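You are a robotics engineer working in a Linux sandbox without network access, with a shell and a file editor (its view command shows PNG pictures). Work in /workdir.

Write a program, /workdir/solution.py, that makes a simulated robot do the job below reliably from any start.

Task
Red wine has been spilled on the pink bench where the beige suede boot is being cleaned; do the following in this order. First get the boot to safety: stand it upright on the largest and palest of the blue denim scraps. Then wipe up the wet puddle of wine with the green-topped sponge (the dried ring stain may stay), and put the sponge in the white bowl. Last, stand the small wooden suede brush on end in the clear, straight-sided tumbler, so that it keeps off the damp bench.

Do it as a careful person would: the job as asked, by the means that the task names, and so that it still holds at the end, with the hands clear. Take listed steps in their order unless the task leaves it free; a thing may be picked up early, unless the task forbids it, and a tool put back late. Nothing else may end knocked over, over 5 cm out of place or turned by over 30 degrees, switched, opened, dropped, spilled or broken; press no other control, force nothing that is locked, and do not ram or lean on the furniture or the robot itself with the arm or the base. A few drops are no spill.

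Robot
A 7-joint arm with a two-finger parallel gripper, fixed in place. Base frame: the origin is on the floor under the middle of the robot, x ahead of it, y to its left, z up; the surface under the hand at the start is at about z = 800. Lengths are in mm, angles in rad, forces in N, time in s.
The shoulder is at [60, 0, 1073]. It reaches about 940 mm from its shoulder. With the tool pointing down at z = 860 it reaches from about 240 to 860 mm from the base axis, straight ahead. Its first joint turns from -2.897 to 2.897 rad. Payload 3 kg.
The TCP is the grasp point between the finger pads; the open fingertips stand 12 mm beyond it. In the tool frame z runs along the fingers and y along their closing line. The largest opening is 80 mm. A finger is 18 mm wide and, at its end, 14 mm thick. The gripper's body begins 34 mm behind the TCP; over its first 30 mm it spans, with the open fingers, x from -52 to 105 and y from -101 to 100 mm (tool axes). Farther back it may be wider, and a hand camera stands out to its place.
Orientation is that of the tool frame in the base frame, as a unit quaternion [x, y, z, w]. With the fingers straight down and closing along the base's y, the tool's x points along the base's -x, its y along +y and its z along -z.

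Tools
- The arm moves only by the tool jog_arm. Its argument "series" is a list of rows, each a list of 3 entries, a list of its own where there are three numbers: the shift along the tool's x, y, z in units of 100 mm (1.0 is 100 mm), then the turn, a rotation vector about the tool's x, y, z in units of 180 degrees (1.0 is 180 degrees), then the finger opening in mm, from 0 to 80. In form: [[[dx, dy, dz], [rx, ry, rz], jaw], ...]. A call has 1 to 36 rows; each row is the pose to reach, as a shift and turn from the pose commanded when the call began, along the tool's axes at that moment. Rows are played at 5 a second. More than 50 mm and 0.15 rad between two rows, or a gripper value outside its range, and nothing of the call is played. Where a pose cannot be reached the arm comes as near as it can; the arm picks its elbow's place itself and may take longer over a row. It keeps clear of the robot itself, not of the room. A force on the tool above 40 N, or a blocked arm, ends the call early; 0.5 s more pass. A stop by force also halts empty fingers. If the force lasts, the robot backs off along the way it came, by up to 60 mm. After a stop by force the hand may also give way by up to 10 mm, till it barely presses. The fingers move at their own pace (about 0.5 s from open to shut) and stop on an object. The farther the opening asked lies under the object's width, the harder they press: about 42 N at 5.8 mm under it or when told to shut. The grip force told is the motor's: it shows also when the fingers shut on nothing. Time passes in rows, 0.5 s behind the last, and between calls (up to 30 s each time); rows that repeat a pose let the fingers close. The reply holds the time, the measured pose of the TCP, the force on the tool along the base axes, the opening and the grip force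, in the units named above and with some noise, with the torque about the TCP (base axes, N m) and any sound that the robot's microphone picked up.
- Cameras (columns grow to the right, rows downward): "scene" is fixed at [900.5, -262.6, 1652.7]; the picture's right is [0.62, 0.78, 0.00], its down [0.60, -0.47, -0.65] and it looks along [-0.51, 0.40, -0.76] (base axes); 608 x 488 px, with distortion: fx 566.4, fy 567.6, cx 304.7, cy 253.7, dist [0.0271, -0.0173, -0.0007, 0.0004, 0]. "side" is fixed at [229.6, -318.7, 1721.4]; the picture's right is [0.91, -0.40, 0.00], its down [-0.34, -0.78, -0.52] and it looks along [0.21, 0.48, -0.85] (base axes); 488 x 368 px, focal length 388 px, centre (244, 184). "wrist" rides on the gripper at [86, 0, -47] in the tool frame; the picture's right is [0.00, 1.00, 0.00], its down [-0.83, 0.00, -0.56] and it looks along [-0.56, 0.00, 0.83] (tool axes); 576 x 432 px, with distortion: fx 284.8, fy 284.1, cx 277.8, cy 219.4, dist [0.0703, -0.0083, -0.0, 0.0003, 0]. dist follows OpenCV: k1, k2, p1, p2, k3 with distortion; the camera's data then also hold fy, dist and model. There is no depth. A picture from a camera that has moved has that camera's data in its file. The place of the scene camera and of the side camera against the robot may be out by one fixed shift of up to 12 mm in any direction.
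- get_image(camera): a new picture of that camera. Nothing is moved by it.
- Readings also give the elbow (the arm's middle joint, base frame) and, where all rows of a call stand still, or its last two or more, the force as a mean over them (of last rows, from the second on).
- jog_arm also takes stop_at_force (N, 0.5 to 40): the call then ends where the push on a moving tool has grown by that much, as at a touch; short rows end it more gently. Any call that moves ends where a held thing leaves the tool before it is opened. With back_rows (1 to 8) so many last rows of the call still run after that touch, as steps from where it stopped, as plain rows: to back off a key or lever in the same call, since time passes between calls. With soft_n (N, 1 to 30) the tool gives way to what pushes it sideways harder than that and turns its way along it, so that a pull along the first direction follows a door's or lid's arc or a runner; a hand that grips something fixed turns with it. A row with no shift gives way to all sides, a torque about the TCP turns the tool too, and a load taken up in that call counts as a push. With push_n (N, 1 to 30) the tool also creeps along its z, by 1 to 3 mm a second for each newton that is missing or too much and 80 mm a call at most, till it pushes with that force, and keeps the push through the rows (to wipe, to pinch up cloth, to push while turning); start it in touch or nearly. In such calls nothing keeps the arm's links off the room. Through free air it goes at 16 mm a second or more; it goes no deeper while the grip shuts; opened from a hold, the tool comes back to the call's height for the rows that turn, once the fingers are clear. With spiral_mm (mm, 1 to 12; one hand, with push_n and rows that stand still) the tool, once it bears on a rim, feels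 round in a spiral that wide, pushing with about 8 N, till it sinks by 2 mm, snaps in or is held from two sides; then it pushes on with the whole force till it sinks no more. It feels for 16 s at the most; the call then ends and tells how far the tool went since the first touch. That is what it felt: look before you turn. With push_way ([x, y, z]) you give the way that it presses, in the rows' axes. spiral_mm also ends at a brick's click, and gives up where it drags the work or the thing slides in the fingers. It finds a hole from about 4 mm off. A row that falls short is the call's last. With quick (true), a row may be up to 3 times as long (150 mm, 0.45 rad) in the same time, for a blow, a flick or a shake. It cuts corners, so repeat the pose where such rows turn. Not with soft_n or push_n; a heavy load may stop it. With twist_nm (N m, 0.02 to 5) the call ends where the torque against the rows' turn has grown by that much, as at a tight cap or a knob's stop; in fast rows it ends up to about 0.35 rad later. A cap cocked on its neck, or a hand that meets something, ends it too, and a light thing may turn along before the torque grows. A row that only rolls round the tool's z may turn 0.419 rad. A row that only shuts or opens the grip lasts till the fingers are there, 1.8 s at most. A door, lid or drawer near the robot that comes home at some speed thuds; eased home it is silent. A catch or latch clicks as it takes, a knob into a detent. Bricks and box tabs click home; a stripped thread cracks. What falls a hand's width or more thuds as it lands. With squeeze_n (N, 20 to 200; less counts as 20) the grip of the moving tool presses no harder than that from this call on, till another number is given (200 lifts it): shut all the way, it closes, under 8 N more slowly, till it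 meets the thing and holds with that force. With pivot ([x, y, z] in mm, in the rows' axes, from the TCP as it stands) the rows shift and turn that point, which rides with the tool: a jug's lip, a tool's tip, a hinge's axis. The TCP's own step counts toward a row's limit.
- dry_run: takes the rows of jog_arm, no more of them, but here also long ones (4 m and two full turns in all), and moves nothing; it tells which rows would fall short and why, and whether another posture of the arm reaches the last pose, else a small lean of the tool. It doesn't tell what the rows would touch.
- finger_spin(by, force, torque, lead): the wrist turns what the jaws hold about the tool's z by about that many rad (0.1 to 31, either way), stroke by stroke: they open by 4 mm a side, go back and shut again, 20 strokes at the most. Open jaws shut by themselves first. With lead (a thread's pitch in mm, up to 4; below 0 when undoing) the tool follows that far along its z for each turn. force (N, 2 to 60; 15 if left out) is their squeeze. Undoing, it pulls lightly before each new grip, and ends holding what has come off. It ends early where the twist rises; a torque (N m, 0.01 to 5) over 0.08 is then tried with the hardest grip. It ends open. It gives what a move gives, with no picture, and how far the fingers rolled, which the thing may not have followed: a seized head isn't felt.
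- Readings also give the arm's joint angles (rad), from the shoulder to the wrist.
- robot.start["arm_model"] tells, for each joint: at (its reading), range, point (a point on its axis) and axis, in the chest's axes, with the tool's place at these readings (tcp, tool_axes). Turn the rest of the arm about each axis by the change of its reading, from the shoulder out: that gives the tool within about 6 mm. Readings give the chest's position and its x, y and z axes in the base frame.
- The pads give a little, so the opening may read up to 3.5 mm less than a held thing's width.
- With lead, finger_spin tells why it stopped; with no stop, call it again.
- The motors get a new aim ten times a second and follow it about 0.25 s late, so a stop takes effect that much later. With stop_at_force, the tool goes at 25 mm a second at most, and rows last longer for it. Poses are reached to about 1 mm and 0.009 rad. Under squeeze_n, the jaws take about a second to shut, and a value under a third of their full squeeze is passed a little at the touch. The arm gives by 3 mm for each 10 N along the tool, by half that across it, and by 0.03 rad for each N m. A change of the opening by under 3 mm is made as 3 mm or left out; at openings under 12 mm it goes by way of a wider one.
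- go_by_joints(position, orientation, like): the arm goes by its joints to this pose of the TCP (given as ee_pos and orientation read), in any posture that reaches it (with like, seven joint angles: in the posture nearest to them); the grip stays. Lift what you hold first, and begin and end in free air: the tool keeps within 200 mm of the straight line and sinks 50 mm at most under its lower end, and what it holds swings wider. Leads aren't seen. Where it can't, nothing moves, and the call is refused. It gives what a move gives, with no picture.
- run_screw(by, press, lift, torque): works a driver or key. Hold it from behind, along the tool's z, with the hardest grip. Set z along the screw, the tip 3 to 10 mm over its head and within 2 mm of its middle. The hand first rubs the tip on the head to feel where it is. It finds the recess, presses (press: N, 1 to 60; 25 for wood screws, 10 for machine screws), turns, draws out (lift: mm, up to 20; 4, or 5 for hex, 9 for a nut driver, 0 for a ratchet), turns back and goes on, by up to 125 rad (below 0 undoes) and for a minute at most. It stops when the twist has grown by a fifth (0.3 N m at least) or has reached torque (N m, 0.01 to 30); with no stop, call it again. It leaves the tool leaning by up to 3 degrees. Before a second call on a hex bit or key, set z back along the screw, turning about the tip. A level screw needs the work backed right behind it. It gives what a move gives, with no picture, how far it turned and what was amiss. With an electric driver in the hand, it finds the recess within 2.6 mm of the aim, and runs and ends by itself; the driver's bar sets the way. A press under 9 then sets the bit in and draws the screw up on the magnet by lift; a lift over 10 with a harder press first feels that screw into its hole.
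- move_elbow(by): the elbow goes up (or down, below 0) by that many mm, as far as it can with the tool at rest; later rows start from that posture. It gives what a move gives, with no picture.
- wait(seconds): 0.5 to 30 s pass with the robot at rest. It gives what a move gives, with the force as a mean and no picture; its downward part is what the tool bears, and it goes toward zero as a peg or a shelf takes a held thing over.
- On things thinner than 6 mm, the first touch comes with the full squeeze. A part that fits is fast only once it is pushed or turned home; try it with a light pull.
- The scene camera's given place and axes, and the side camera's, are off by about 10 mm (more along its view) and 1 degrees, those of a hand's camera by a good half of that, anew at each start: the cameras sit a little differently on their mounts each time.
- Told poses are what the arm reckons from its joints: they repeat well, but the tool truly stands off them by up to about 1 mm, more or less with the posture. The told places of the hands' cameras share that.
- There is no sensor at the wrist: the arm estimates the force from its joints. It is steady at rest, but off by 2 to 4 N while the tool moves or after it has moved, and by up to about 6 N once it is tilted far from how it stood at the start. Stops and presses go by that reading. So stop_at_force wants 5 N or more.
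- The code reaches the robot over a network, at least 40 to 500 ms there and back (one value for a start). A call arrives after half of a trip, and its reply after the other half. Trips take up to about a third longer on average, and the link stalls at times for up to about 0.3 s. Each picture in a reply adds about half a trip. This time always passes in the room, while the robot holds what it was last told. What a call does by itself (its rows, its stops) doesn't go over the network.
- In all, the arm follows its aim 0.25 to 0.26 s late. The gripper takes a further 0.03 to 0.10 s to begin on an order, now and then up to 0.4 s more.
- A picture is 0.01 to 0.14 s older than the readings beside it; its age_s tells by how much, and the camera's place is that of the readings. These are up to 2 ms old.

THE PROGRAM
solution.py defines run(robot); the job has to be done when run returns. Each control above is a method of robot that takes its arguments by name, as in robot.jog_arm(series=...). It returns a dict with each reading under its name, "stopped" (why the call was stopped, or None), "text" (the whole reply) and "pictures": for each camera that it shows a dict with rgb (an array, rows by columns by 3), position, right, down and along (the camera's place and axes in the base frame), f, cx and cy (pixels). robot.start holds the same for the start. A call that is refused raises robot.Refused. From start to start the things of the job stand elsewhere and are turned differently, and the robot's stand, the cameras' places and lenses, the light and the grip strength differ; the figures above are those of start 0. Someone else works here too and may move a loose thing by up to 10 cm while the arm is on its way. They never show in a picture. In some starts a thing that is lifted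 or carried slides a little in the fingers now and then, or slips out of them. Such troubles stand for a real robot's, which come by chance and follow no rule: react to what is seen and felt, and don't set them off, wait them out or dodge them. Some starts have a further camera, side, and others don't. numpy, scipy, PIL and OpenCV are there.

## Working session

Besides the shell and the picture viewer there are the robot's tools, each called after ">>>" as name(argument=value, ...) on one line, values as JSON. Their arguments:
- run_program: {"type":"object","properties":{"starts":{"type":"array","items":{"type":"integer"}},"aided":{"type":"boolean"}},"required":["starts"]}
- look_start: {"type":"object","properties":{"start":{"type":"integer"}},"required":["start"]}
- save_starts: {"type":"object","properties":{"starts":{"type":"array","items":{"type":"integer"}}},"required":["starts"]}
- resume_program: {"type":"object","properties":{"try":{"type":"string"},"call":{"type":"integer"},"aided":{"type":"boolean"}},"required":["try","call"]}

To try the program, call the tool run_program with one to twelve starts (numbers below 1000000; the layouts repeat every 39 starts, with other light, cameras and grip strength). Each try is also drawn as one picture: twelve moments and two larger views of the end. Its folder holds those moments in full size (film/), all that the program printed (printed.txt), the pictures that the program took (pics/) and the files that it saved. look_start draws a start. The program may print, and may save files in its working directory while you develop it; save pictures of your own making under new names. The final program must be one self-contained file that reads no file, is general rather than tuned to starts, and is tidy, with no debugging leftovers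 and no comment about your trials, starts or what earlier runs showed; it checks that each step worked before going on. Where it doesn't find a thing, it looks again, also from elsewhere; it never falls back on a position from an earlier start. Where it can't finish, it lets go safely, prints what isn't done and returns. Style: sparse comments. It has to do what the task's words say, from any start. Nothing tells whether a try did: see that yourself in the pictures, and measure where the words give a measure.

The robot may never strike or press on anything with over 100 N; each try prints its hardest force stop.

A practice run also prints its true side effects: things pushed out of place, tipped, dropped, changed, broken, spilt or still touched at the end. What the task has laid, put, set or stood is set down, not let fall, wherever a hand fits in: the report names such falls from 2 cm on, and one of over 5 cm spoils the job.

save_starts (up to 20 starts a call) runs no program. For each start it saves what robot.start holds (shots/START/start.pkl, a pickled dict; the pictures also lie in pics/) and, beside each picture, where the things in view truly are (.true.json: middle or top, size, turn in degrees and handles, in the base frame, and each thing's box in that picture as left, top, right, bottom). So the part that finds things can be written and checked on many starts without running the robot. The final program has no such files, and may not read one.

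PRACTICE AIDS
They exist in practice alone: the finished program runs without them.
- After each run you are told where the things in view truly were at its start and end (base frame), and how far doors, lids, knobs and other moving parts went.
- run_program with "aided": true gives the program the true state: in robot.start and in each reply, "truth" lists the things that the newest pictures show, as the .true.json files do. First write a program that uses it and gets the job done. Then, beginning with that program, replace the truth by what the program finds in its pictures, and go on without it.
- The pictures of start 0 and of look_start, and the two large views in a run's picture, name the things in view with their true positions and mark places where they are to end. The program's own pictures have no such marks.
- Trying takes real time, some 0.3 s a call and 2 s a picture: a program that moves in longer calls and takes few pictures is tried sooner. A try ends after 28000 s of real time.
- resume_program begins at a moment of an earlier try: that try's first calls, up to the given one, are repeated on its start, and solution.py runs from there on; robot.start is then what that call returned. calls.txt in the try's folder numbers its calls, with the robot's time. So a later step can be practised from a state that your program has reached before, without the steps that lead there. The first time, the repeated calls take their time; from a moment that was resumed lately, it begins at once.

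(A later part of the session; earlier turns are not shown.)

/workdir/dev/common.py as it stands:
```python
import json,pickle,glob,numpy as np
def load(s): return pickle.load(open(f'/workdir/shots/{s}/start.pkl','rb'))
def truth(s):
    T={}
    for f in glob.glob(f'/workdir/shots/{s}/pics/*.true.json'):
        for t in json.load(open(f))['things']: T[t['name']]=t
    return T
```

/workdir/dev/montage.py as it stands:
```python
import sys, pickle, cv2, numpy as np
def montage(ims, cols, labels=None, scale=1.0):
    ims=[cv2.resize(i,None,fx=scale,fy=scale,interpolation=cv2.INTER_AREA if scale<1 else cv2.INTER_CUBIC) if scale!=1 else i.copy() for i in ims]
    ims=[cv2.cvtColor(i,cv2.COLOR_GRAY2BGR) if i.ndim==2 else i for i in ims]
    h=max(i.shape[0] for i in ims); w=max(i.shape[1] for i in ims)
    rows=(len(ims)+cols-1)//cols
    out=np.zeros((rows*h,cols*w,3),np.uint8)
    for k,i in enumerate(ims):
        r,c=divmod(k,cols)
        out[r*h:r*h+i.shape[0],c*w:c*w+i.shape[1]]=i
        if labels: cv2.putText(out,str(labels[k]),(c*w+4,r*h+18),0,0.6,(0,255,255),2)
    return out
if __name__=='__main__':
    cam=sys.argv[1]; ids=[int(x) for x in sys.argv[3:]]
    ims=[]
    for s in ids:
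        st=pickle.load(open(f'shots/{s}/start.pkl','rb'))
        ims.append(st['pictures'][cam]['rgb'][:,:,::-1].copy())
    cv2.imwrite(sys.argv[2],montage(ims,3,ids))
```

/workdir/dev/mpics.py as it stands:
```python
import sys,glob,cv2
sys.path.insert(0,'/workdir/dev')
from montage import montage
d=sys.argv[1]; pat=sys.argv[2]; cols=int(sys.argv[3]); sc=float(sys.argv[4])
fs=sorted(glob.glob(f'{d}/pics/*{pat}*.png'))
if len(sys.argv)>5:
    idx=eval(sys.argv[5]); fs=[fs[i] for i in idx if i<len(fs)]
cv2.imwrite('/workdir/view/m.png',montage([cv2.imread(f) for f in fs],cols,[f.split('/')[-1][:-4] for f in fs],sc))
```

View /workdir/view/m.png

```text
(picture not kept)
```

```bash
cd /workdir; ls . dev runs; python3 - <<'E'
import pickle,numpy as np
from scipy.spatial.transform import Rotation as Rot
np.set_printoptions(precision=3,suppress=True,linewidth=200)
import sys; sys.path.insert(0,'dev')
from common import *
for s in range(0,39,2):
    st=load(s); w=st['pictures']['wrist']; R=Rot.from_quat(st['orientation']).as_matrix()
    print(s,R.T@(w['position']-st['ee_pos']),R.T@w['right'],R.T@w['along'],w['f'],w['cx'],w['cy'],w['dist'],w['rgb'].shape,st['pictures']['scene']['rgb'].shape,st['pictures']['scene']['f'])
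print(load(0)['arm_model']['range'], load(7)['arm_model']['range'])
E
```

```text
.:
dev
pics
runs
shots
solution.py
start0
view

dev:
common.py
lib0.py
montage.py
mpics.py

runs:
003_start0
0 [ 86.9  -0.6 -48.5] [0.001 1.    0.   ] [-0.562  0.     0.827] 284.8 277.8 219.4 [ 0.07  -0.008 -0.     0.     0.   ] (432, 576, 3) (488, 608, 3) 566.4
2 [ 87.1    -0.597 -48.399] [ 0.001  1.    -0.001] [-0.561  0.002  0.828] 284.8 277.8 219.4 [ 0.07  -0.008 -0.     0.     0.   ] (432, 576, 3) (488, 608, 3) 556.3
4 [ 86.997  -0.4   -48.326] [ 0.001  1.    -0.   ] [-0.562  0.001  0.827] 284.8 277.8 219.4 [ 0.07  -0.008 -0.     0.     0.   ] (432, 576, 3) (488, 608, 3) 435.2
6 [ 87.2  -0.6 -48.1] [0.    1.    0.001] [-0.564 -0.001  0.826] 284.8 277.8 219.4 [ 0.07  -0.008 -0.     0.     0.   ] (432, 576, 3) (488, 608, 3) 496.0
8 [ 87.   -0.6 -48.4] [0.001 1.    0.001] [-0.564 -0.     0.826] 284.8 277.8 219.4 [ 0.07  -0.008 -0.     0.     0.   ] (432, 576, 3) (488, 608, 3) 528.9
10 [ 86.9  -0.5 -48.1] [-0.001  1.     0.   ] [-0.562 -0.001  0.827] 284.8 277.8 219.4 [ 0.07  -0.008 -0.     0.     0.   ] (432, 576, 3) (488, 608, 3) 616.6
12 [ 87.1  -0.6 -48.5] [-0.002  1.     0.   ] [-0.563 -0.001  0.827] 284.8 277.8 219.4 [ 0.07  -0.008 -0.     0.     0.   ] (432, 576, 3) (488, 608, 3) 512.2
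14 [ 87.495  -0.775 -48.325] [ 0.002  1.    -0.001] [-0.563  0.002  0.827] 284.8 277.8 219.4 [ 0.07  -0.008 -0.     0.     0.   ] (432, 576, 3) (488, 608, 3) 500.3
16 [ 86.9  -0.6 -48.4] [-0.001  1.     0.001] [-0.562 -0.002  0.827] 284.8 277.8 219.4 [ 0.07  -0.008 -0.     0.     0.   ] (432, 576, 3) (488, 608, 3) 512.8
18 [ 86.8  -0.5 -48.3] [-0.001  1.    -0.001] [-0.563 -0.     0.827] 284.8 277.8 219.4 [ 0.07  -0.008 -0.     0.     0.   ] (432, 576, 3) (488, 608, 3) 474.7
20 [ 86.901  -0.574 -48.874] [-0.001  1.    -0.001] [-0.563  0.     0.827] 284.8 277.8 219.4 [ 0.07  -0.008 -0.     0.     0.   ] (432, 576, 3) (488, 608, 3) 561.9
22 [ 87.105  -0.629 -48.276] [-0.     1.     0.001] [-0.563 -0.001  0.827] 284.8 277.8 219.4 [ 0.07  -0.008 -0.     0.     0.   ] (432, 576, 3) (488, 608, 3) 466.8
24 [ 87.1  -0.8 -48.3] [-0.001  1.    -0.002] [-0.562  0.001  0.827] 284.8 277.8 219.4 [ 0.07  -0.008 -0.     0.     0.   ] (432, 576, 3) (488, 608, 3) 532.4
26 [ 86.903  -0.703 -48.475] [0.001 1.    0.   ] [-0.56   0.001  0.828] 284.8 277.8 219.4 [ 0.07  -0.008 -0.     0.     0.   ] (432, 576, 3) (488, 608, 3) 412.8
28 [ 87.   -0.7 -48.8] [-0.001  1.    -0.001] [-0.561  0.001  0.828] 284.8 277.8 219.4 [ 0.07  -0.008 -0.     0.     0.   ] (432, 576, 3) (488, 608, 3) 431.8
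30 [ 87.099  -0.574 -48.3  ] [0.001 1.    0.001] [-0.563  0.     0.827] 284.8 277.8 219.4 [ 0.07  -0.008 -0.     0.     0.   ] (432, 576, 3) (488, 608, 3) 597.9
32 [ 87.304   0.053 -48.275] [-0.001  1.    -0.001] [-0.562  0.     0.827] 284.8 277.8 219.4 [ 0.07  -0.008 -0.     0.     0.   ] (432, 576, 3) (488, 608, 3) 525.0
34 [ 87.   -0.9 -48.5] [ 0.001  1.    -0.   ] [-0.562  0.     0.827] 284.8 277.8 219.4 [ 0.07  -0.008 -0.     0.     0.   ] (432, 576, 3) (488, 608, 3) 669.6
36 [ 86.901  -0.623 -48.299] [-0.     1.     0.001] [-0.562 -0.001  0.827] 284.8 277.8 219.4 [ 0.07  -0.008 -0.     0.     0.   ] (432, 576, 3) (488, 608, 3) 464.2
38 [ 87.207  -0.376 -48.575] [-0.002  1.    -0.   ] [-0.561 -0.001  0.828] 284.8 277.8 219.4 [ 0.07  -0.008 -0.     0.     0.   ] (432, 576, 3) (488, 608, 3) 494.5
[[-2.86234, 2.86234], [-1.72788, 1.72788], [-2.86234, 2.86234], [0.10472, 3.03687], [-2.86234, 2.86234], [-0.57596, 3.12414], [-3.64774, 2.07694]] [[-2.86234, 2.86234], [-1.72788, 1.72788], [-2.86234, 2.86234], [0.10472, 3.03687], [-2.86234, 2.86234], [-0.57596, 3.12414], [-3.64774, 2.07694]]
```

```bash
cd /workdir; cat > dev/kin.py <<'E'
import numpy as np, cv2, time, pickle
from scipy.spatial.transform import Rotation as Rot

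def rotvec(v): return cv2.Rodrigues(np.asarray(v,float))[0]
def logrot(R): return Rot.from_matrix(R).as_rotvec()
def hand(yaw, tilt=0.0):
    return rotvec([0,0,yaw]) @ rotvec([0,-tilt,0]) @ np.diag([-1.,1,-1])
def wrap(a): return (a+np.pi)%(2*np.pi)-np.pi

class Kin:
    def __init__(s, start):
        m=start['arm_model']; c=np.array(start['chest position'],float)
        s.at=np.array(m['at']); s.lim=np.array(m['range']); s.pt=np.array(m['point'])+c
        s.ax=np.array(m['axis']); s.ax/=np.linalg.norm(s.ax,axis=1)[:,None]
        s.tcp=np.array(m['tcp'])+c; s.R0=np.array(m['tool_axes']).T
    def fk(s,q):
        R=np.eye(3); t=np.zeros(3); P=np.zeros((7,3)); A=np.zeros((7,3))
        for i in range(7):
            P[i]=R@s.pt[i]+t; A[i]=R@s.ax[i]
            Ri=rotvec(s.ax[i]*(q[i]-s.at[i]))
            t=t+R@(s.pt[i]-Ri@s.pt[i]); R=R@Ri
        return R@s.tcp+t, R@s.R0, P, A
    def ik(s,p,R,q,iters=40,rest=None):
        q=np.array(q,float)
        for k in range(iters):
            pc,Rc,P,A=s.fk(q)
            e=np.r_[(p-pc)/300,cv2.Rodrigues(R@Rc.T)[0].ravel()]
            n=np.linalg.norm(e)
            if n<1e-3 and (rest is None or k>12): return q,True
            J=np.vstack([np.cross(A,pc-P).T/300,A.T])
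            Ji=J.T@np.linalg.inv(J@J.T+1e-3*np.eye(6))
            dq=Ji@(e*min(1,0.4/max(n,1e-9)))
            if rest is not None and k<=12: dq+=(np.eye(7)-Ji@J)@rest(q)
            q=np.clip(q+dq,s.lim[:,0],s.lim[:,1])
        return q,False
E
cat > dev/cal.py <<'E'
import numpy as np, cv2
from scipy.optimize import least_squares
from kin import rotvec
class View:
    def __init__(s,p):
        s.rgb=p['rgb']; s.h,s.w=s.rgb.shape[:2]
        s.pos0=np.array(p['position'],float)
        U,_,Vt=np.linalg.svd(np.array([p['right'],p['down'],p['along']],float).T); s.R0=U@Vt
        s.K=np.array([[p['f'],0,p['cx']],[0,p.get('fy',p['f']),p['cy']],[0,0,1]])
        s.dist=np.array(p.get('dist',np.zeros(5)),float); s.fix(np.zeros(6))
    def fix(s,x):
        s.pos=s.pos0+s.R0@x[:3]; s.R=s.R0@rotvec(x[3:6]); return s
    def project(s,P):
        c=(np.asarray(P,float)-s.pos)@s.R; z=np.maximum(c[...,2],1e-3)
        x=c[...,0]/z; y=c[...,1]/z; r=x*x+y*y; bad=(r>2.2)|(c[...,2]<1); r=np.minimum(r,2.2)
        k1,k2,p1,p2,k3=s.dist; g=1+r*(k1+r*(k2+r*k3))
        u=s.K[0,0]*(x*g+2*p1*x*y+p2*(r+2*x*x))+s.K[0,2]; v=s.K[1,1]*(y*g+p1*(r+2*y*y)+2*p2*x*y)+s.K[1,2]
        return np.stack([np.where(bad,-1e3,u),np.where(bad,-1e3,v)],-1)
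    def norm(s,uv):
        n=cv2.undistortPoints(np.asarray(uv,float).reshape(-1,1,2),s.K,s.dist).reshape(-1,2)
        return np.c_[n,np.ones(len(n))]
    def rays(s,uv): return s.norm(uv)@s.R.T
    def on_plane(s,uv,z):
        d=s.rays(uv); return s.pos+d*((z-s.pos[2])/np.minimum(d[:,2],-1e-6))[:,None]
    def top(s,img,x0,y0,nx,ny,res,z,interp=cv2.INTER_LINEAR):
        X,Y=np.meshgrid(x0+np.arange(nx)*res,y0+np.arange(ny)*res)
        uv=s.project(np.stack([X,Y,np.full_like(X,z,float)],-1)).astype(np.float32)
        return cv2.remap(img,uv,None,interp)
E
cat dev/kin.py > solution.py; cat >> solution.py <<'E'
def run(robot):
    K=Kin(robot.start); st={'o':robot.start}; log=[]
    def pose(): return np.array(st['o']['ee_pos'],float),Rot.from_quat(st['o']['orientation']).as_matrix()
    def pic(cam,tag=''):
        o=robot.get_image(camera=cam); p=dict(o['pictures'][cam]); p.update(ee=pose(),truth=o.get('truth'),tag=tag,cam=cam,w=st['o']['grip_width']); log.append(p)
    def gj(p,R):
        az=np.arctan2(p[1],p[0]-60); yaw=np.arctan2(-R[0,1],R[1,1])
        q,ok=K.ik(p,R,[az,-0.2,0,2.0,0,1.4,np.clip(wrap(az-yaw+0.785)-0.785,-3.5,2.0)],rest=lambda q:-0.5*q*np.array([0,0,1,0,0,0,0]))
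        t=time.time(); t0=st['o']['time_s']
        try: st['o']=robot.go_by_joints(position=list(p),orientation=list(Rot.from_matrix(R).as_quat()),like=list(q))
        except robot.Refused as e: print('refused',e); return
        print('gj',np.round(p),ok,np.round(q,2),'->',st['o']['ee_pos'],st['o']['joint angles'],st['o']['stopped'],'dt %.1f real %.1f'%(st['o']['time_s']-t0,time.time()-t))
    for c,p in robot.start['pictures'].items():
        p=dict(p); p.update(ee=pose(),truth=robot.start['truth'],tag='start',cam=c,w=80); log.append(p)
    T={t['name']:t for t in robot.start['truth']}
    d=np.array(T['pale denim scrap']['centre']); az0=np.arctan2(d[1],d[0]-60)-0.3
    for daz,r,z,dyaw,tilt in [(0.75,380,1250,0.0,-0.15),(0.45,560,1130,-1.2,-0.1),(0.0,380,1280,0,-0.15),(0.0,500,1100,0,-0.55),(-0.45,560,1130,1.2,-0.1),(-0.75,380,1250,0,-0.15)]:
        az=az0+daz
        gj(np.array([60+r*np.cos(az),r*np.sin(az),z]),hand(az+dyaw,tilt)); pic('wrist','survey')
    pickle.dump(log,open('log.pkl','wb'))
E
```

```text
(no output)
```

>>> run_program(starts=[0,7,9,14], aided=true)

```text
start 0: the program ran to its end; ended at 17 s after 12 calls; force stops 0; side effects: sponge was laid on the spill, not wiped over it; picture: runs/004_start0/film.png
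truly, at the start (base frame, mm): suede boot middle [676.0, -34.0, 894.0], turned -176.0 degrees; pale denim scrap middle [692.0, 303.0, 801.0], its own corners [[605.0, 216.0, 801.0], [791.0, 236.0, 802.0], [778.0, 384.0, 801.0], [592.0, 364.0, 801.0]], 100% lying open; sponge middle [456.0, 326.0, 816.0]; white bowl middle [381.0, 511.0, 831.0], turned 94.0 degrees; suede brush middle [382.0, -128.0, 816.0], turned 126.0 degrees; tumbler middle [349.0, -5.0, 855.0], turned 108.0 degrees
truly, at the end (base frame, mm): suede boot middle [676.0, -34.0, 894.0], turned -176.0 degrees; pale denim scrap middle [692.0, 303.0, 801.0], its own corners [[605.0, 216.0, 801.0], [791.0, 236.0, 802.0], [778.0, 384.0, 801.0], [592.0, 364.0, 801.0]], 100% lying open; sponge middle [456.0, 326.0, 816.0]; white bowl middle [381.0, 511.0, 831.0], turned 94.0 degrees; suede brush middle [382.0, -128.0, 816.0], turned 126.0 degrees; tumbler middle [349.0, -5.0, 855.0], turned 108.0 degrees
gj [ 297.  297. 1250.] True [ 0.9  -0.45 -0.    2.04  0.    1.7  -0.  ] -> [296.9, 297.2, 1249.9] [0.864, -0.445, 0.026, 2.037, 0.007, 1.702, -0.009] None dt 1.9 real 4.3
gj [ 523.  315. 1130.] True [ 0.57  0.02 -0.    1.88  0.1   1.28  1.14] -> [523.1, 314.6, 1130.3] [0.586, 0.023, -0.021, 1.88, 0.099, 1.278, 1.141] None dt 2.9 real 4.5
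gj [ 436.   56. 1280.] True [ 0.15 -0.42  0.    1.94  0.    1.77 -0.  ] -> [435.8, 54.9, 1280.0] [0.143, -0.428, 0.0, 1.944, 0.002, 1.773, 0.0] None dt 2.9 real 4.6
gj [ 555.   73. 1100.] True [ 0.15  0.2   0.    1.7   0.    1.8  -0.  ] -> [554.7, 73.0, 1099.5] [0.141, 0.195, 0.007, 1.702, -0.003, 1.791, 0.005] None dt 2.4 real 4.0
gj [ 594. -167. 1130.] True [-0.27  0.02  0.    1.88 -0.1   1.28 -1.14] -> [594.1, -167.3, 1130.2] [-0.124, 0.023, -0.152, 1.881, -0.089, 1.278, -1.147] None dt 2.9 real 4.7
gj [ 373. -215. 1250.] True [-0.6  -0.45  0.    2.04  0.    1.7   0.  ] -> [373.0, -215.5, 1249.8] [-0.595, -0.447, -0.005, 2.04, -0.002, 1.698, 0.002] None dt 3.0 real 4.6

start 7: the program ran to its end; ended at 15 s after 12 calls; force stops 0; side effects: sponge was laid on the spill, not wiped over it; picture: runs/004_start7/film.png
truly, at the start (base frame, mm): suede boot middle [595.0, 479.0, 894.0], turned 48.0 degrees; pale denim scrap middle [346.0, 704.0, 801.0], its own corners [[346.0, 581.0, 801.0], [463.0, 726.0, 802.0], [349.0, 821.0, 801.0], [232.0, 676.0, 801.0]], 100% lying open; sponge middle [154.0, 568.0, 816.0]; white bowl middle [37.0, 689.0, 831.0], turned 53.0 degrees; suede brush middle [581.0, 178.0, 816.0], turned -44.0 degrees; tumbler middle [450.0, 305.0, 855.0], turned -136.0 degrees
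truly, at the end (base frame, mm): suede boot middle [595.0, 479.0, 894.0], turned 48.0 degrees; pale denim scrap middle [346.0, 704.0, 801.0], its own corners [[346.0, 581.0, 801.0], [463.0, 726.0, 802.0], [349.0, 821.0, 801.0], [232.0, 676.0, 801.0]], 100% lying open; sponge middle [154.0, 568.0, 816.0]; white bowl middle [37.0, 689.0, 831.0], turned 53.0 degrees; suede brush middle [581.0, 178.0, 816.0], turned -44.0 degrees; tumbler middle [450.0, 305.0, 855.0], turned -136.0 degrees
gj [  36.  379. 1250.] True [ 1.63 -0.44 -0.    2.04  0.    1.7  -0.  ] -> [35.9, 379.5, 1249.7] [1.613, -0.442, 0.016, 2.035, 0.007, 1.702, -0.012] None dt 2.6 real 5.0
gj [ 191.  544. 1130.] True [ 1.31  0.02 -0.    1.88  0.1   1.28  1.14] -> [191.2, 544.6, 1130.0] [1.307, 0.024, -0.003, 1.878, 0.099, 1.279, 1.14] None dt 2.6 real 4.4
gj [ 301.  294. 1280.] True [ 0.89 -0.42  0.    1.94  0.    1.78  0.  ] -> [300.6, 293.3, 1280.8] [0.857, -0.428, 0.017, 1.943, 0.01, 1.775, -0.014] None dt 2.5 real 4.4
gj [ 377.  387. 1100.] True [0.89 0.2  0.   1.7  0.   1.8  0.  ] -> [377.0, 386.8, 1100.5] [0.84, 0.199, 0.051, 1.696, -0.009, 1.798, 0.007] None dt 1.9 real 3.2
gj [ 568.  236. 1130.] True [ 0.46  0.02  0.    1.88 -0.1   1.28 -1.14] -> [568.3, 235.9, 1129.4] [0.553, 0.024, -0.091, 1.878, -0.091, 1.278, -1.143] None dt 2.6 real 4.4
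gj [ 437.   51. 1250.] True [ 0.14 -0.45  0.    2.04  0.    1.7   0.  ] -> [436.6, 51.2, 1249.7] [0.162, -0.447, -0.021, 2.04, -0.007, 1.696, 0.007] None dt 2.4 real 4.1

start 9: the program ran to its end; ended at 17 s after 12 calls; force stops 0; side effects: sponge was laid on the spill, not wiped over it; picture: runs/004_start9/film.png
truly, at the start (base frame, mm): suede boot middle [441.0, -506.0, 894.0], turned 24.0 degrees; pale denim scrap middle [633.0, -275.0, 801.0], its own corners [[510.0, -275.0, 801.0], [656.0, -392.0, 802.0], [751.0, -278.0, 801.0], [605.0, -161.0, 801.0]], 100% lying open; sponge middle [708.0, -174.0, 816.0]; white bowl middle [639.0, 106.0, 831.0], turned -46.0 degrees; suede brush middle [164.0, -484.0, 816.0], turned -112.0 degrees; tumbler middle [303.0, -319.0, 855.0], turned 148.0 degrees
truly, at the end (base frame, mm): suede boot middle [441.0, -506.0, 894.0], turned 24.0 degrees; pale denim scrap middle [633.0, -275.0, 801.0], its own corners [[510.0, -275.0, 801.0], [656.0, -392.0, 802.0], [751.0, -278.0, 801.0], [605.0, -161.0, 801.0]], 100% lying open; sponge middle [708.0, -174.0, 816.0]; white bowl middle [639.0, 106.0, 831.0], turned -46.0 degrees; suede brush middle [164.0, -484.0, 816.0], turned -112.0 degrees; tumbler middle [303.0, -319.0, 855.0], turned 148.0 degrees
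truly, parts that move: small spray bottle trigger turns from 0 (shut) to 20 (open) degrees: -0 at the start, -0 to -0 on the way, -0 at the end
gj [4.40e+02 1.00e+00 1.25e+03] True [ 0.   -0.45 -0.    2.04  0.    1.7  -0.  ] -> [440.2, 1.3, 1250.3] [-0.002, -0.447, 0.007, 2.039, -0.002, 1.696, -0.002] None dt 1.7 real 3.1
gj [ 595. -164. 1130.] True [-0.33  0.02 -0.    1.88  0.1   1.28  1.14] -> [595.5, -164.4, 1129.8] [-0.25, 0.023, -0.077, 1.881, 0.094, 1.276, 1.141] None dt 3.1 real 4.8
gj [ 339. -258. 1280.] True [-0.75 -0.43 -0.    1.94 -0.    1.77 -0.  ] -> [338.4, -257.9, 1280.1] [-0.723, -0.426, -0.019, 1.943, -0.005, 1.775, 0.009] None dt 3.1 real 4.6
gj [ 427. -340. 1100.] True [-0.75  0.2  -0.    1.7  -0.    1.8  -0.  ] -> [427.1, -340.1, 1099.9] [-0.707, 0.197, -0.045, 1.698, 0.009, 1.794, -0.007] None dt 2.6 real 4.2
gj [ 264. -521. 1130.] True [-1.17  0.02  0.    1.88 -0.1   1.28 -1.14] -> [263.5, -521.9, 1129.9] [-0.946, 0.024, -0.225, 1.88, -0.091, 1.279, -1.15] None dt 3.1 real 4.3
gj [  88. -379. 1250.] True [-1.5  -0.45 -0.    2.04 -0.    1.7  -0.  ] -> [87.8, -378.5, 1249.7] [-1.454, -0.447, -0.033, 2.04, -0.012, 1.7, 0.016] None dt 3.1 real 4.9

start 14: the program ran to its end; ended at 19 s after 12 calls; force stops 0; side effects: sponge was laid on the spill, not wiped over it; picture: runs/004_start14/film.png
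truly, at the start (base frame, mm): suede boot middle [605.0, 451.0, 894.0], turned 27.0 degrees; pale denim scrap middle [311.0, 739.0, 801.0], its own corners [[311.0, 616.0, 801.0], [428.0, 762.0, 802.0], [314.0, 857.0, 801.0], [196.0, 711.0, 801.0]], 100% lying open; sponge middle [171.0, 567.0, 816.0]; white bowl middle [6.0, 778.0, 831.0], turned 54.0 degrees; suede brush middle [562.0, 185.0, 816.0], turned -90.0 degrees; tumbler middle [351.0, 501.0, 855.0], turned -57.0 degrees
truly, at the end (base frame, mm): suede boot middle [605.0, 451.0, 894.0], turned 27.0 degrees; pale denim scrap middle [311.0, 739.0, 801.0], its own corners [[311.0, 616.0, 801.0], [428.0, 762.0, 802.0], [314.0, 857.0, 801.0], [196.0, 711.0, 801.0]], 100% lying open; sponge middle [171.0, 567.0, 816.0]; white bowl middle [6.0, 778.0, 831.0], turned 54.0 degrees; suede brush middle [562.0, 185.0, 816.0], turned -90.0 degrees; tumbler middle [351.0, 501.0, 855.0], turned -57.0 degrees
gj [  14.  377. 1250.] True [ 1.69 -0.45 -0.    2.04 -0.    1.7  -0.  ] -> [13.6, 376.9, 1249.8] [1.63, -0.449, 0.047, 2.04, 0.019, 1.698, -0.026] None dt 3.0 real 5.1
gj [ 159.  551. 1130.] True [ 1.36  0.02 -0.    1.88  0.1   1.28  1.14] -> [159.2, 551.6, 1130.0] [1.328, 0.026, 0.037, 1.878, 0.096, 1.279, 1.141] None dt 3.2 real 4.8
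gj [ 283.  308. 1280.] True [ 0.94 -0.42 -0.    1.94  0.    1.77 -0.  ] -> [282.9, 307.0, 1279.7] [0.951, -0.426, -0.009, 1.944, 0.0, 1.775, 0.002] None dt 3.2 real 4.7
gj [ 354.  405. 1100.] True [ 0.94  0.2  -0.    1.7  -0.    1.8  -0.  ] -> [354.2, 405.2, 1099.5] [0.925, 0.197, 0.017, 1.698, 0.0, 1.792, 0.002] None dt 2.6 real 4.0
gj [ 553.  265. 1130.] True [ 0.52  0.02  0.    1.88 -0.1   1.28 -1.14] -> [553.5, 264.9, 1130.0] [0.639, 0.026, -0.119, 1.876, -0.091, 1.281, -1.143] None dt 3.2 real 4.9
gj [ 433.   73. 1250.] True [ 0.19 -0.45  0.    2.04  0.    1.7   0.  ] -> [432.6, 72.7, 1250.0] [0.185, -0.449, 0.003, 2.04, 0.007, 1.698, -0.003] None dt 3.2 real 4.9
```

```bash
cd /workdir; cat > dev/ba.py <<'E'
import sys; sys.path.insert(0,'/workdir/dev')
from cal import *
import pickle,time
from montage import montage
np.set_printoptions(precision=2,suppress=True,linewidth=200)
def fingers_mask(v):
    m=np.full((v.h,v.w),255,np.uint8); m[int(v.h*0.66):]=0; return m
def calibrate(views, z0=800., verbose=False):
    res=1.5; sift=cv2.SIFT_create(contrastThreshold=0.015); feats=[]
    for v in views:
        c=v.on_plane([[0,0],[v.w,0],[0,v.h*.66],[v.w,v.h*.66]],z0)
        lo=np.maximum(c.min(0)[:2],v.pos[:2]-750); hi=np.minimum(c.max(0)[:2],v.pos[:2]+750); n=((hi-lo)/res).astype(int)
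        g=v.top(cv2.cvtColor(v.rgb,cv2.COLOR_RGB2GRAY),*lo,*n,res,z0,cv2.INTER_CUBIC)
        m=cv2.erode(v.top(fingers_mask(v),*lo,*n,res,z0),np.ones((15,15),np.uint8))
        k,d=sift.detectAndCompute(g,(m>250).astype(np.uint8))
        P=np.array([[lo[0]+a.pt[0]*res,lo[1]+a.pt[1]*res,z0] for a in k])
        feats.append((P,d,v.project(P)))
    pairs=[]
    for i in range(len(views)):
        for j in range(i):
            (P,d,uv),(Q,e,uw)=feats[i],feats[j]
            near=np.linalg.norm(P[:,None]-Q[None],axis=2)<60
            ms=cv2.BFMatcher().knnMatch(d,e,2,mask=near.astype(np.uint8))
            for m in ms:
                if len(m)==2 and m[0].distance<0.75*m[1].distance and m[0].distance<300:
                    pairs.append((i,j,uv[m[0].queryIdx],uw[m[0].trainIdx]))
    I=np.array([p[0] for p in pairs]); J=np.array([p[1] for p in pairs])
    A=np.array([views[p[0]].norm(p[2])[0] for p in pairs]); B=np.array([views[p[1]].norm(p[3])[0] for p in pairs])
    R0=np.array([v.R0 for v in views]); C0=np.array([v.pos0 for v in views])
    def hits(x,I,A):
        C=(C0+R0@x[:3])[I]; d=np.einsum('nij,nj->ni',(R0@rotvec(x[3:6]))[I],A)
        t=(z0+x[6]-C[:,2])/d[:,2]; return C+d*t[:,None],t
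    def gap(x,k):
        (P,s),(Q,t)=hits(x,I[k],A[k]),hits(x,J[k],B[k])
        return (P-Q)[:,:2]*(285/np.hypot(s,t))[:,None]
    x=np.zeros(7); k=np.arange(len(I)); sig=np.array([5,5,5,.012,.012,.012,3])
    for sc in (6,3,1.5,0.8,0.5):
        r=least_squares(lambda x:np.r_[gap(x,k).ravel(),x/sig*0.5],x,loss='cauchy',f_scale=sc,x_scale=sig); x=r.x
    e=np.linalg.norm(gap(x,k),axis=1)
    if verbose: print(len(I),(e<1.5).sum(),'med',np.median(e[e<1.5]).round(2),x[:3],np.degrees(x[3:6]),x[6].round(2))
    return x
if __name__=='__main__':
    for d in sys.argv[1:]:
        L=pickle.load(open(d+'/log.pkl','rb')); V=[View(p) for p in L if p['cam']=='wrist']
        t=time.time(); x=calibrate(V,verbose=True); print(time.time()-t)
        for k in (1,3,5): calibrate(V[:k]+V[k+1:],verbose=True)
E
python3 dev/ba.py runs/004_start* runs/003_start0; python3 dev/mpics.py runs/004_start14 wrist 3 1 "range(1,7)"
```

```text
1379 822 med 0.29 [ 0.06  2.46 -0.01] [ 0.28 -0.11  0.33] 1.39
1.3716769218444824
962 494 med 0.32 [ 0.19  1.8  -0.91] [ 0.23 -0.13  0.32] 1.32
702 460 med 0.32 [0.47 2.16 0.1 ] [ 0.25 -0.14  0.32] 0.9
1181 762 med 0.28 [0.3  2.97 0.53] [ 0.33 -0.17  0.37] 1.01
599 180 med 0.39 [-1.57  1.8   9.71] [ 0.23 -0.46 -0.83] -0.15
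0.9346532821655273
456 96 med 0.71 [-3.32  8.18  4.09] [ 0.43 -0.16 -0.82] 10.57
281 84 med 0.31 [ 1.33  4.91 10.28] [ 0.52 -0.8  -0.77] -1.48
473 164 med 0.36 [-0.6   2.96  9.9 ] [ 0.31 -0.6  -0.76] -0.37
777 275 med 0.5 [ 3.8   3.65 -5.49] [-0.25 -0.42  0.34] -1.49
0.905747652053833
552 166 med 0.52 [ 2.06  3.26 -3.37] [-0.38 -0.23  0.19] -0.97
450 175 med 0.42 [ 4.64  5.67 -4.24] [ 0.02 -0.53  0.35] -2.8
628 244 med 0.47 [ 4.61  3.47 -6.6 ] [-0.34 -0.46  0.32] -0.47
838 432 med 0.36 [ 8.49 -2.96 -5.3 ] [-0.12 -0.18 -0.55] 0.9
0.9225306510925293
511 231 med 0.36 [ 8.25 -2.63 -5.02] [-0.07 -0.16 -0.53] 0.74
446 243 med 0.34 [ 8.54 -2.38 -5.31] [-0.05 -0.19 -0.58] 0.96
740 413 med 0.35 [ 8.57 -3.05 -5.3 ] [-0.13 -0.19 -0.54] 0.89
842 354 med 0.33 [1.45 2.01 1.01] [ 0.27 -0.21  0.26] 1.85
0.5661087036132812
529 217 med 0.31 [0.83 1.98 5.88] [ 0.32 -0.09  0.08] 3.19
535 240 med 0.3 [ 2.92  2.29 -0.65] [ 0.32 -0.42  0.38] 0.96
572 244 med 0.4 [31.69  3.59 10.43] [ 0.35 -7.12 10.42] 0.86
```

View /workdir/view/m.png

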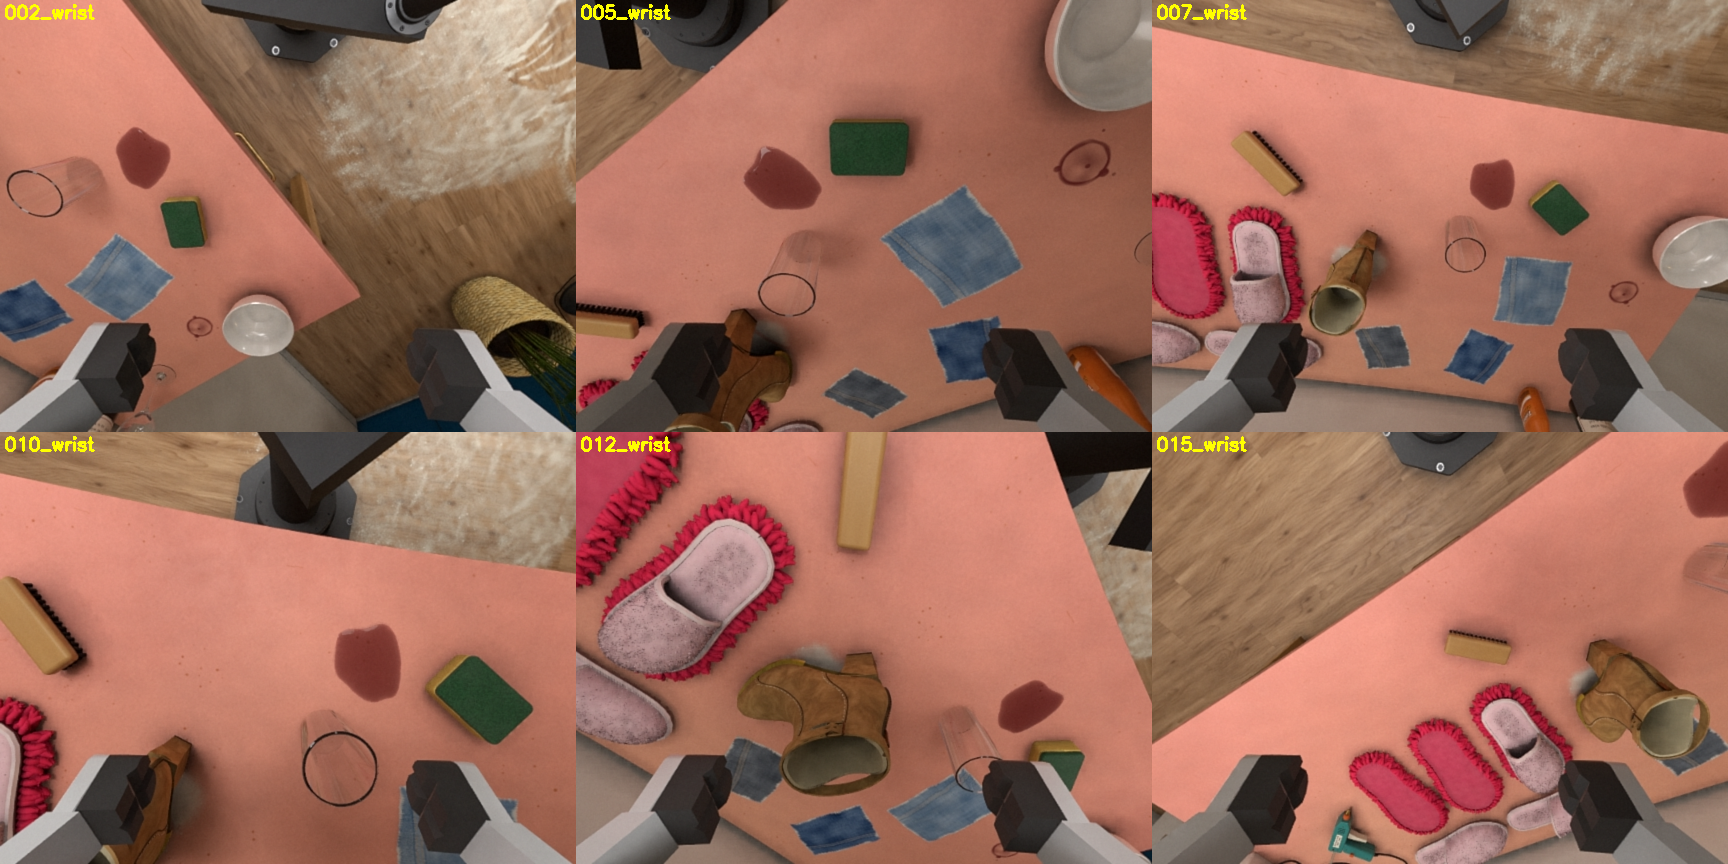

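```bash
cd /workdir/dev; cat > cols.py <<'E'
from common import *
from cal import *
import sys
np.set_printoptions(precision=2,suppress=True,linewidth=200)
cam=sys.argv[1]
def feat(rgb):
    f=np.log(cv2.GaussianBlur(rgb,(0,0),1.0).astype(np.float32)+4)
    return np.stack([f[...,0]-f[...,1],f[...,1]-f[...,2],f.mean(-1)],-1)
out={}
for s in range(39):
    st=load(s); T=truth(s); v=View(st['pictures'][cam]); F=feat(v.rgb)
    m=(F[...,0]>0.25)&(F[...,0]<0.65)&(F[...,1]>-0.15)&(F[...,1]<0.35)&(F[...,0]-F[...,1]>0.1)&(F[...,2]>4.2)
    ref=np.median(F[m],0); out.setdefault('benchabs',[]).append(ref)
    out.setdefault('bench lo',[]).append(np.percentile(F[m],2,axis=0)-ref); out.setdefault('bench hi',[]).append(np.percentile(F[m],98,axis=0)-ref)
    pts={n:np.array(t['centre'])+[0,0,dz] for n,dz in [('sponge',16),('suede brush',17),('pale denim scrap',1),('white bowl',10),('suede boot',0)] for t in [T[n]]}
    for n,p in pts.items():
        u=v.project(p).round().astype(int)
        if 8<u[0]<v.w-8 and 8<u[1]<(v.h*0.66 if cam=='wrist' else v.h-8):
            out.setdefault(n,[]).append(np.median(F[u[1]-3:u[1]+4,u[0]-3:u[0]+4].reshape(-1,3),0)-ref)
    pm=(F[...,0]-ref[0]>0.25)&(abs(F[...,1]-ref[1]+0.05)<0.15); pm=cv2.erode(pm.astype(np.uint8),np.ones((11,11)))>0
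    if pm.sum()>20: out.setdefault('puddle',[]).append(np.median(F[pm],0)-ref)
for n,a in out.items():
    a=np.array(a); print('%-18s'%n,len(a),'min',a.min(0),'p10',np.percentile(a,10,axis=0),'med',np.median(a,0),'p90',np.percentile(a,90,axis=0),'max',a.max(0))
E
python3 cols.py wrist; python3 cols.py scene; python3 - <<'E'
from common import *
from montage import montage
import cv2
ims=[]
for s in (5,9,16,22):
    rgb=load(s)['pictures']['wrist']['rgb']
    f=np.log(cv2.GaussianBlur(rgb,(0,0),1.0).astype(np.float32)+4)
    a=f[...,0]-f[...,1]; b=f[...,1]-f[...,2]
    ims+=[rgb[...,::-1],cv2.applyColorMap(np.clip((a+0.2)*220,0,255).astype(np.uint8),cv2.COLORMAP_JET),cv2.applyColorMap(np.clip((b+0.3)*220,0,255).astype(np.uint8),cv2.COLORMAP_JET)]
cv2.imwrite('../view/m.png',montage(ims,3,scale=0.8))
E
```

```text
benchabs           39 min [0.27 0.05 4.76] p10 [0.34 0.1  4.84] med [0.39 0.15 4.94] p90 [0.44 0.19 5.03] max [0.52 0.26 5.14]
bench lo           39 min [-0.21 -0.14 -0.61] p10 [-0.14 -0.09 -0.52] med [-0.07 -0.05 -0.46] p90 [-0.05 -0.04 -0.42] max [-0.02 -0.03 -0.39]
bench hi           39 min [0.04 0.05 0.13] p10 [0.05 0.06 0.18] med [0.07 0.07 0.21] p90 [0.09 0.09 0.31] max [0.33 0.09 0.35]
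sponge             27 min [-0.97  0.2  -1.15] p10 [-0.94  0.22 -1.11] med [-0.91  0.26 -0.97] p90 [-0.88  0.28 -0.82] max [-0.81  0.28 -0.73]
suede brush        19 min [-0.19  0.21 -0.18] p10 [-0.17  0.23 -0.17] med [-0.15  0.3  -0.08] p90 [-0.13  0.35 -0.  ] max [-0.11  0.36  0.05]
pale denim scrap   29 min [-0.61 -0.33 -0.5 ] p10 [-0.6  -0.32 -0.45] med [-0.59 -0.31 -0.27] p90 [-0.56 -0.28 -0.19] max [-0.54 -0.26 -0.16]
white bowl         18 min [-0.39 -0.13  0.02] p10 [-0.38 -0.12  0.07] med [-0.36 -0.1   0.2 ] p90 [-0.34 -0.09  0.29] max [-0.33 -0.07  0.37]
suede boot         14 min [-0.15  0.25 -1.04] p10 [-0.11  0.35 -0.77] med [-0.07  0.38 -0.48] p90 [ 0.    0.41 -0.3 ] max [ 0.05  0.51 -0.28]
puddle             35 min [ 0.33 -0.07 -0.91] p10 [ 0.34 -0.05 -0.79] med [ 0.36 -0.04 -0.68] p90 [ 0.38 -0.03 -0.6 ] max [ 0.4  -0.01 -0.54]
benchabs           39 min [0.31 0.06 4.72] p10 [0.33 0.11 4.82] med [0.38 0.16 4.95] p90 [0.41 0.19 5.09] max [0.46 0.23 5.16]
bench lo           39 min [-0.19 -0.14 -0.63] p10 [-0.12 -0.09 -0.55] med [-0.07 -0.07 -0.45] p90 [-0.05 -0.05 -0.38] max [-0.04 -0.04 -0.36]
bench hi           39 min [0.05 0.04 0.11] p10 [0.06 0.05 0.2 ] med [0.08 0.07 0.24] p90 [0.11 0.08 0.33] max [0.12 0.12 0.41]
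sponge             39 min [-0.97  0.1  -1.1 ] p10 [-0.89  0.13 -0.98] med [-0.8   0.2  -0.86] p90 [-0.69  0.25 -0.73] max [-0.31  0.38 -0.5 ]
suede brush        39 min [-0.17 -0.05 -0.83] p10 [-0.15  0.   -0.21] med [-0.13  0.25  0.  ] p90 [0.   0.33 0.15] max [0.13 0.37 0.33]
pale denim scrap   39 min [-0.6  -0.34 -0.4 ] p10 [-0.59 -0.33 -0.33] med [-0.56 -0.3  -0.22] p90 [-0.52 -0.26 -0.14] max [-0.47 -0.24 -0.07]
white bowl         39 min [-0.38 -0.17 -0.15] p10 [-0.37 -0.13 -0.06] med [-0.35 -0.11  0.2 ] p90 [-0.32 -0.09  0.33] max [-0.25 -0.07  0.52]
suede boot         39 min [-0.34  0.07 -2.05] p10 [-0.24  0.16 -1.75] med [-0.1   0.35 -0.81] p90 [ 0.06  0.46 -0.28] max [ 0.12  0.56 -0.18]
puddle             37 min [ 0.33 -0.1  -0.86] p10 [ 0.37 -0.07 -0.78] med [ 0.39 -0.04 -0.71] p90 [ 0.43 -0.02 -0.64] max [ 0.46 -0.01 -0.55]
```

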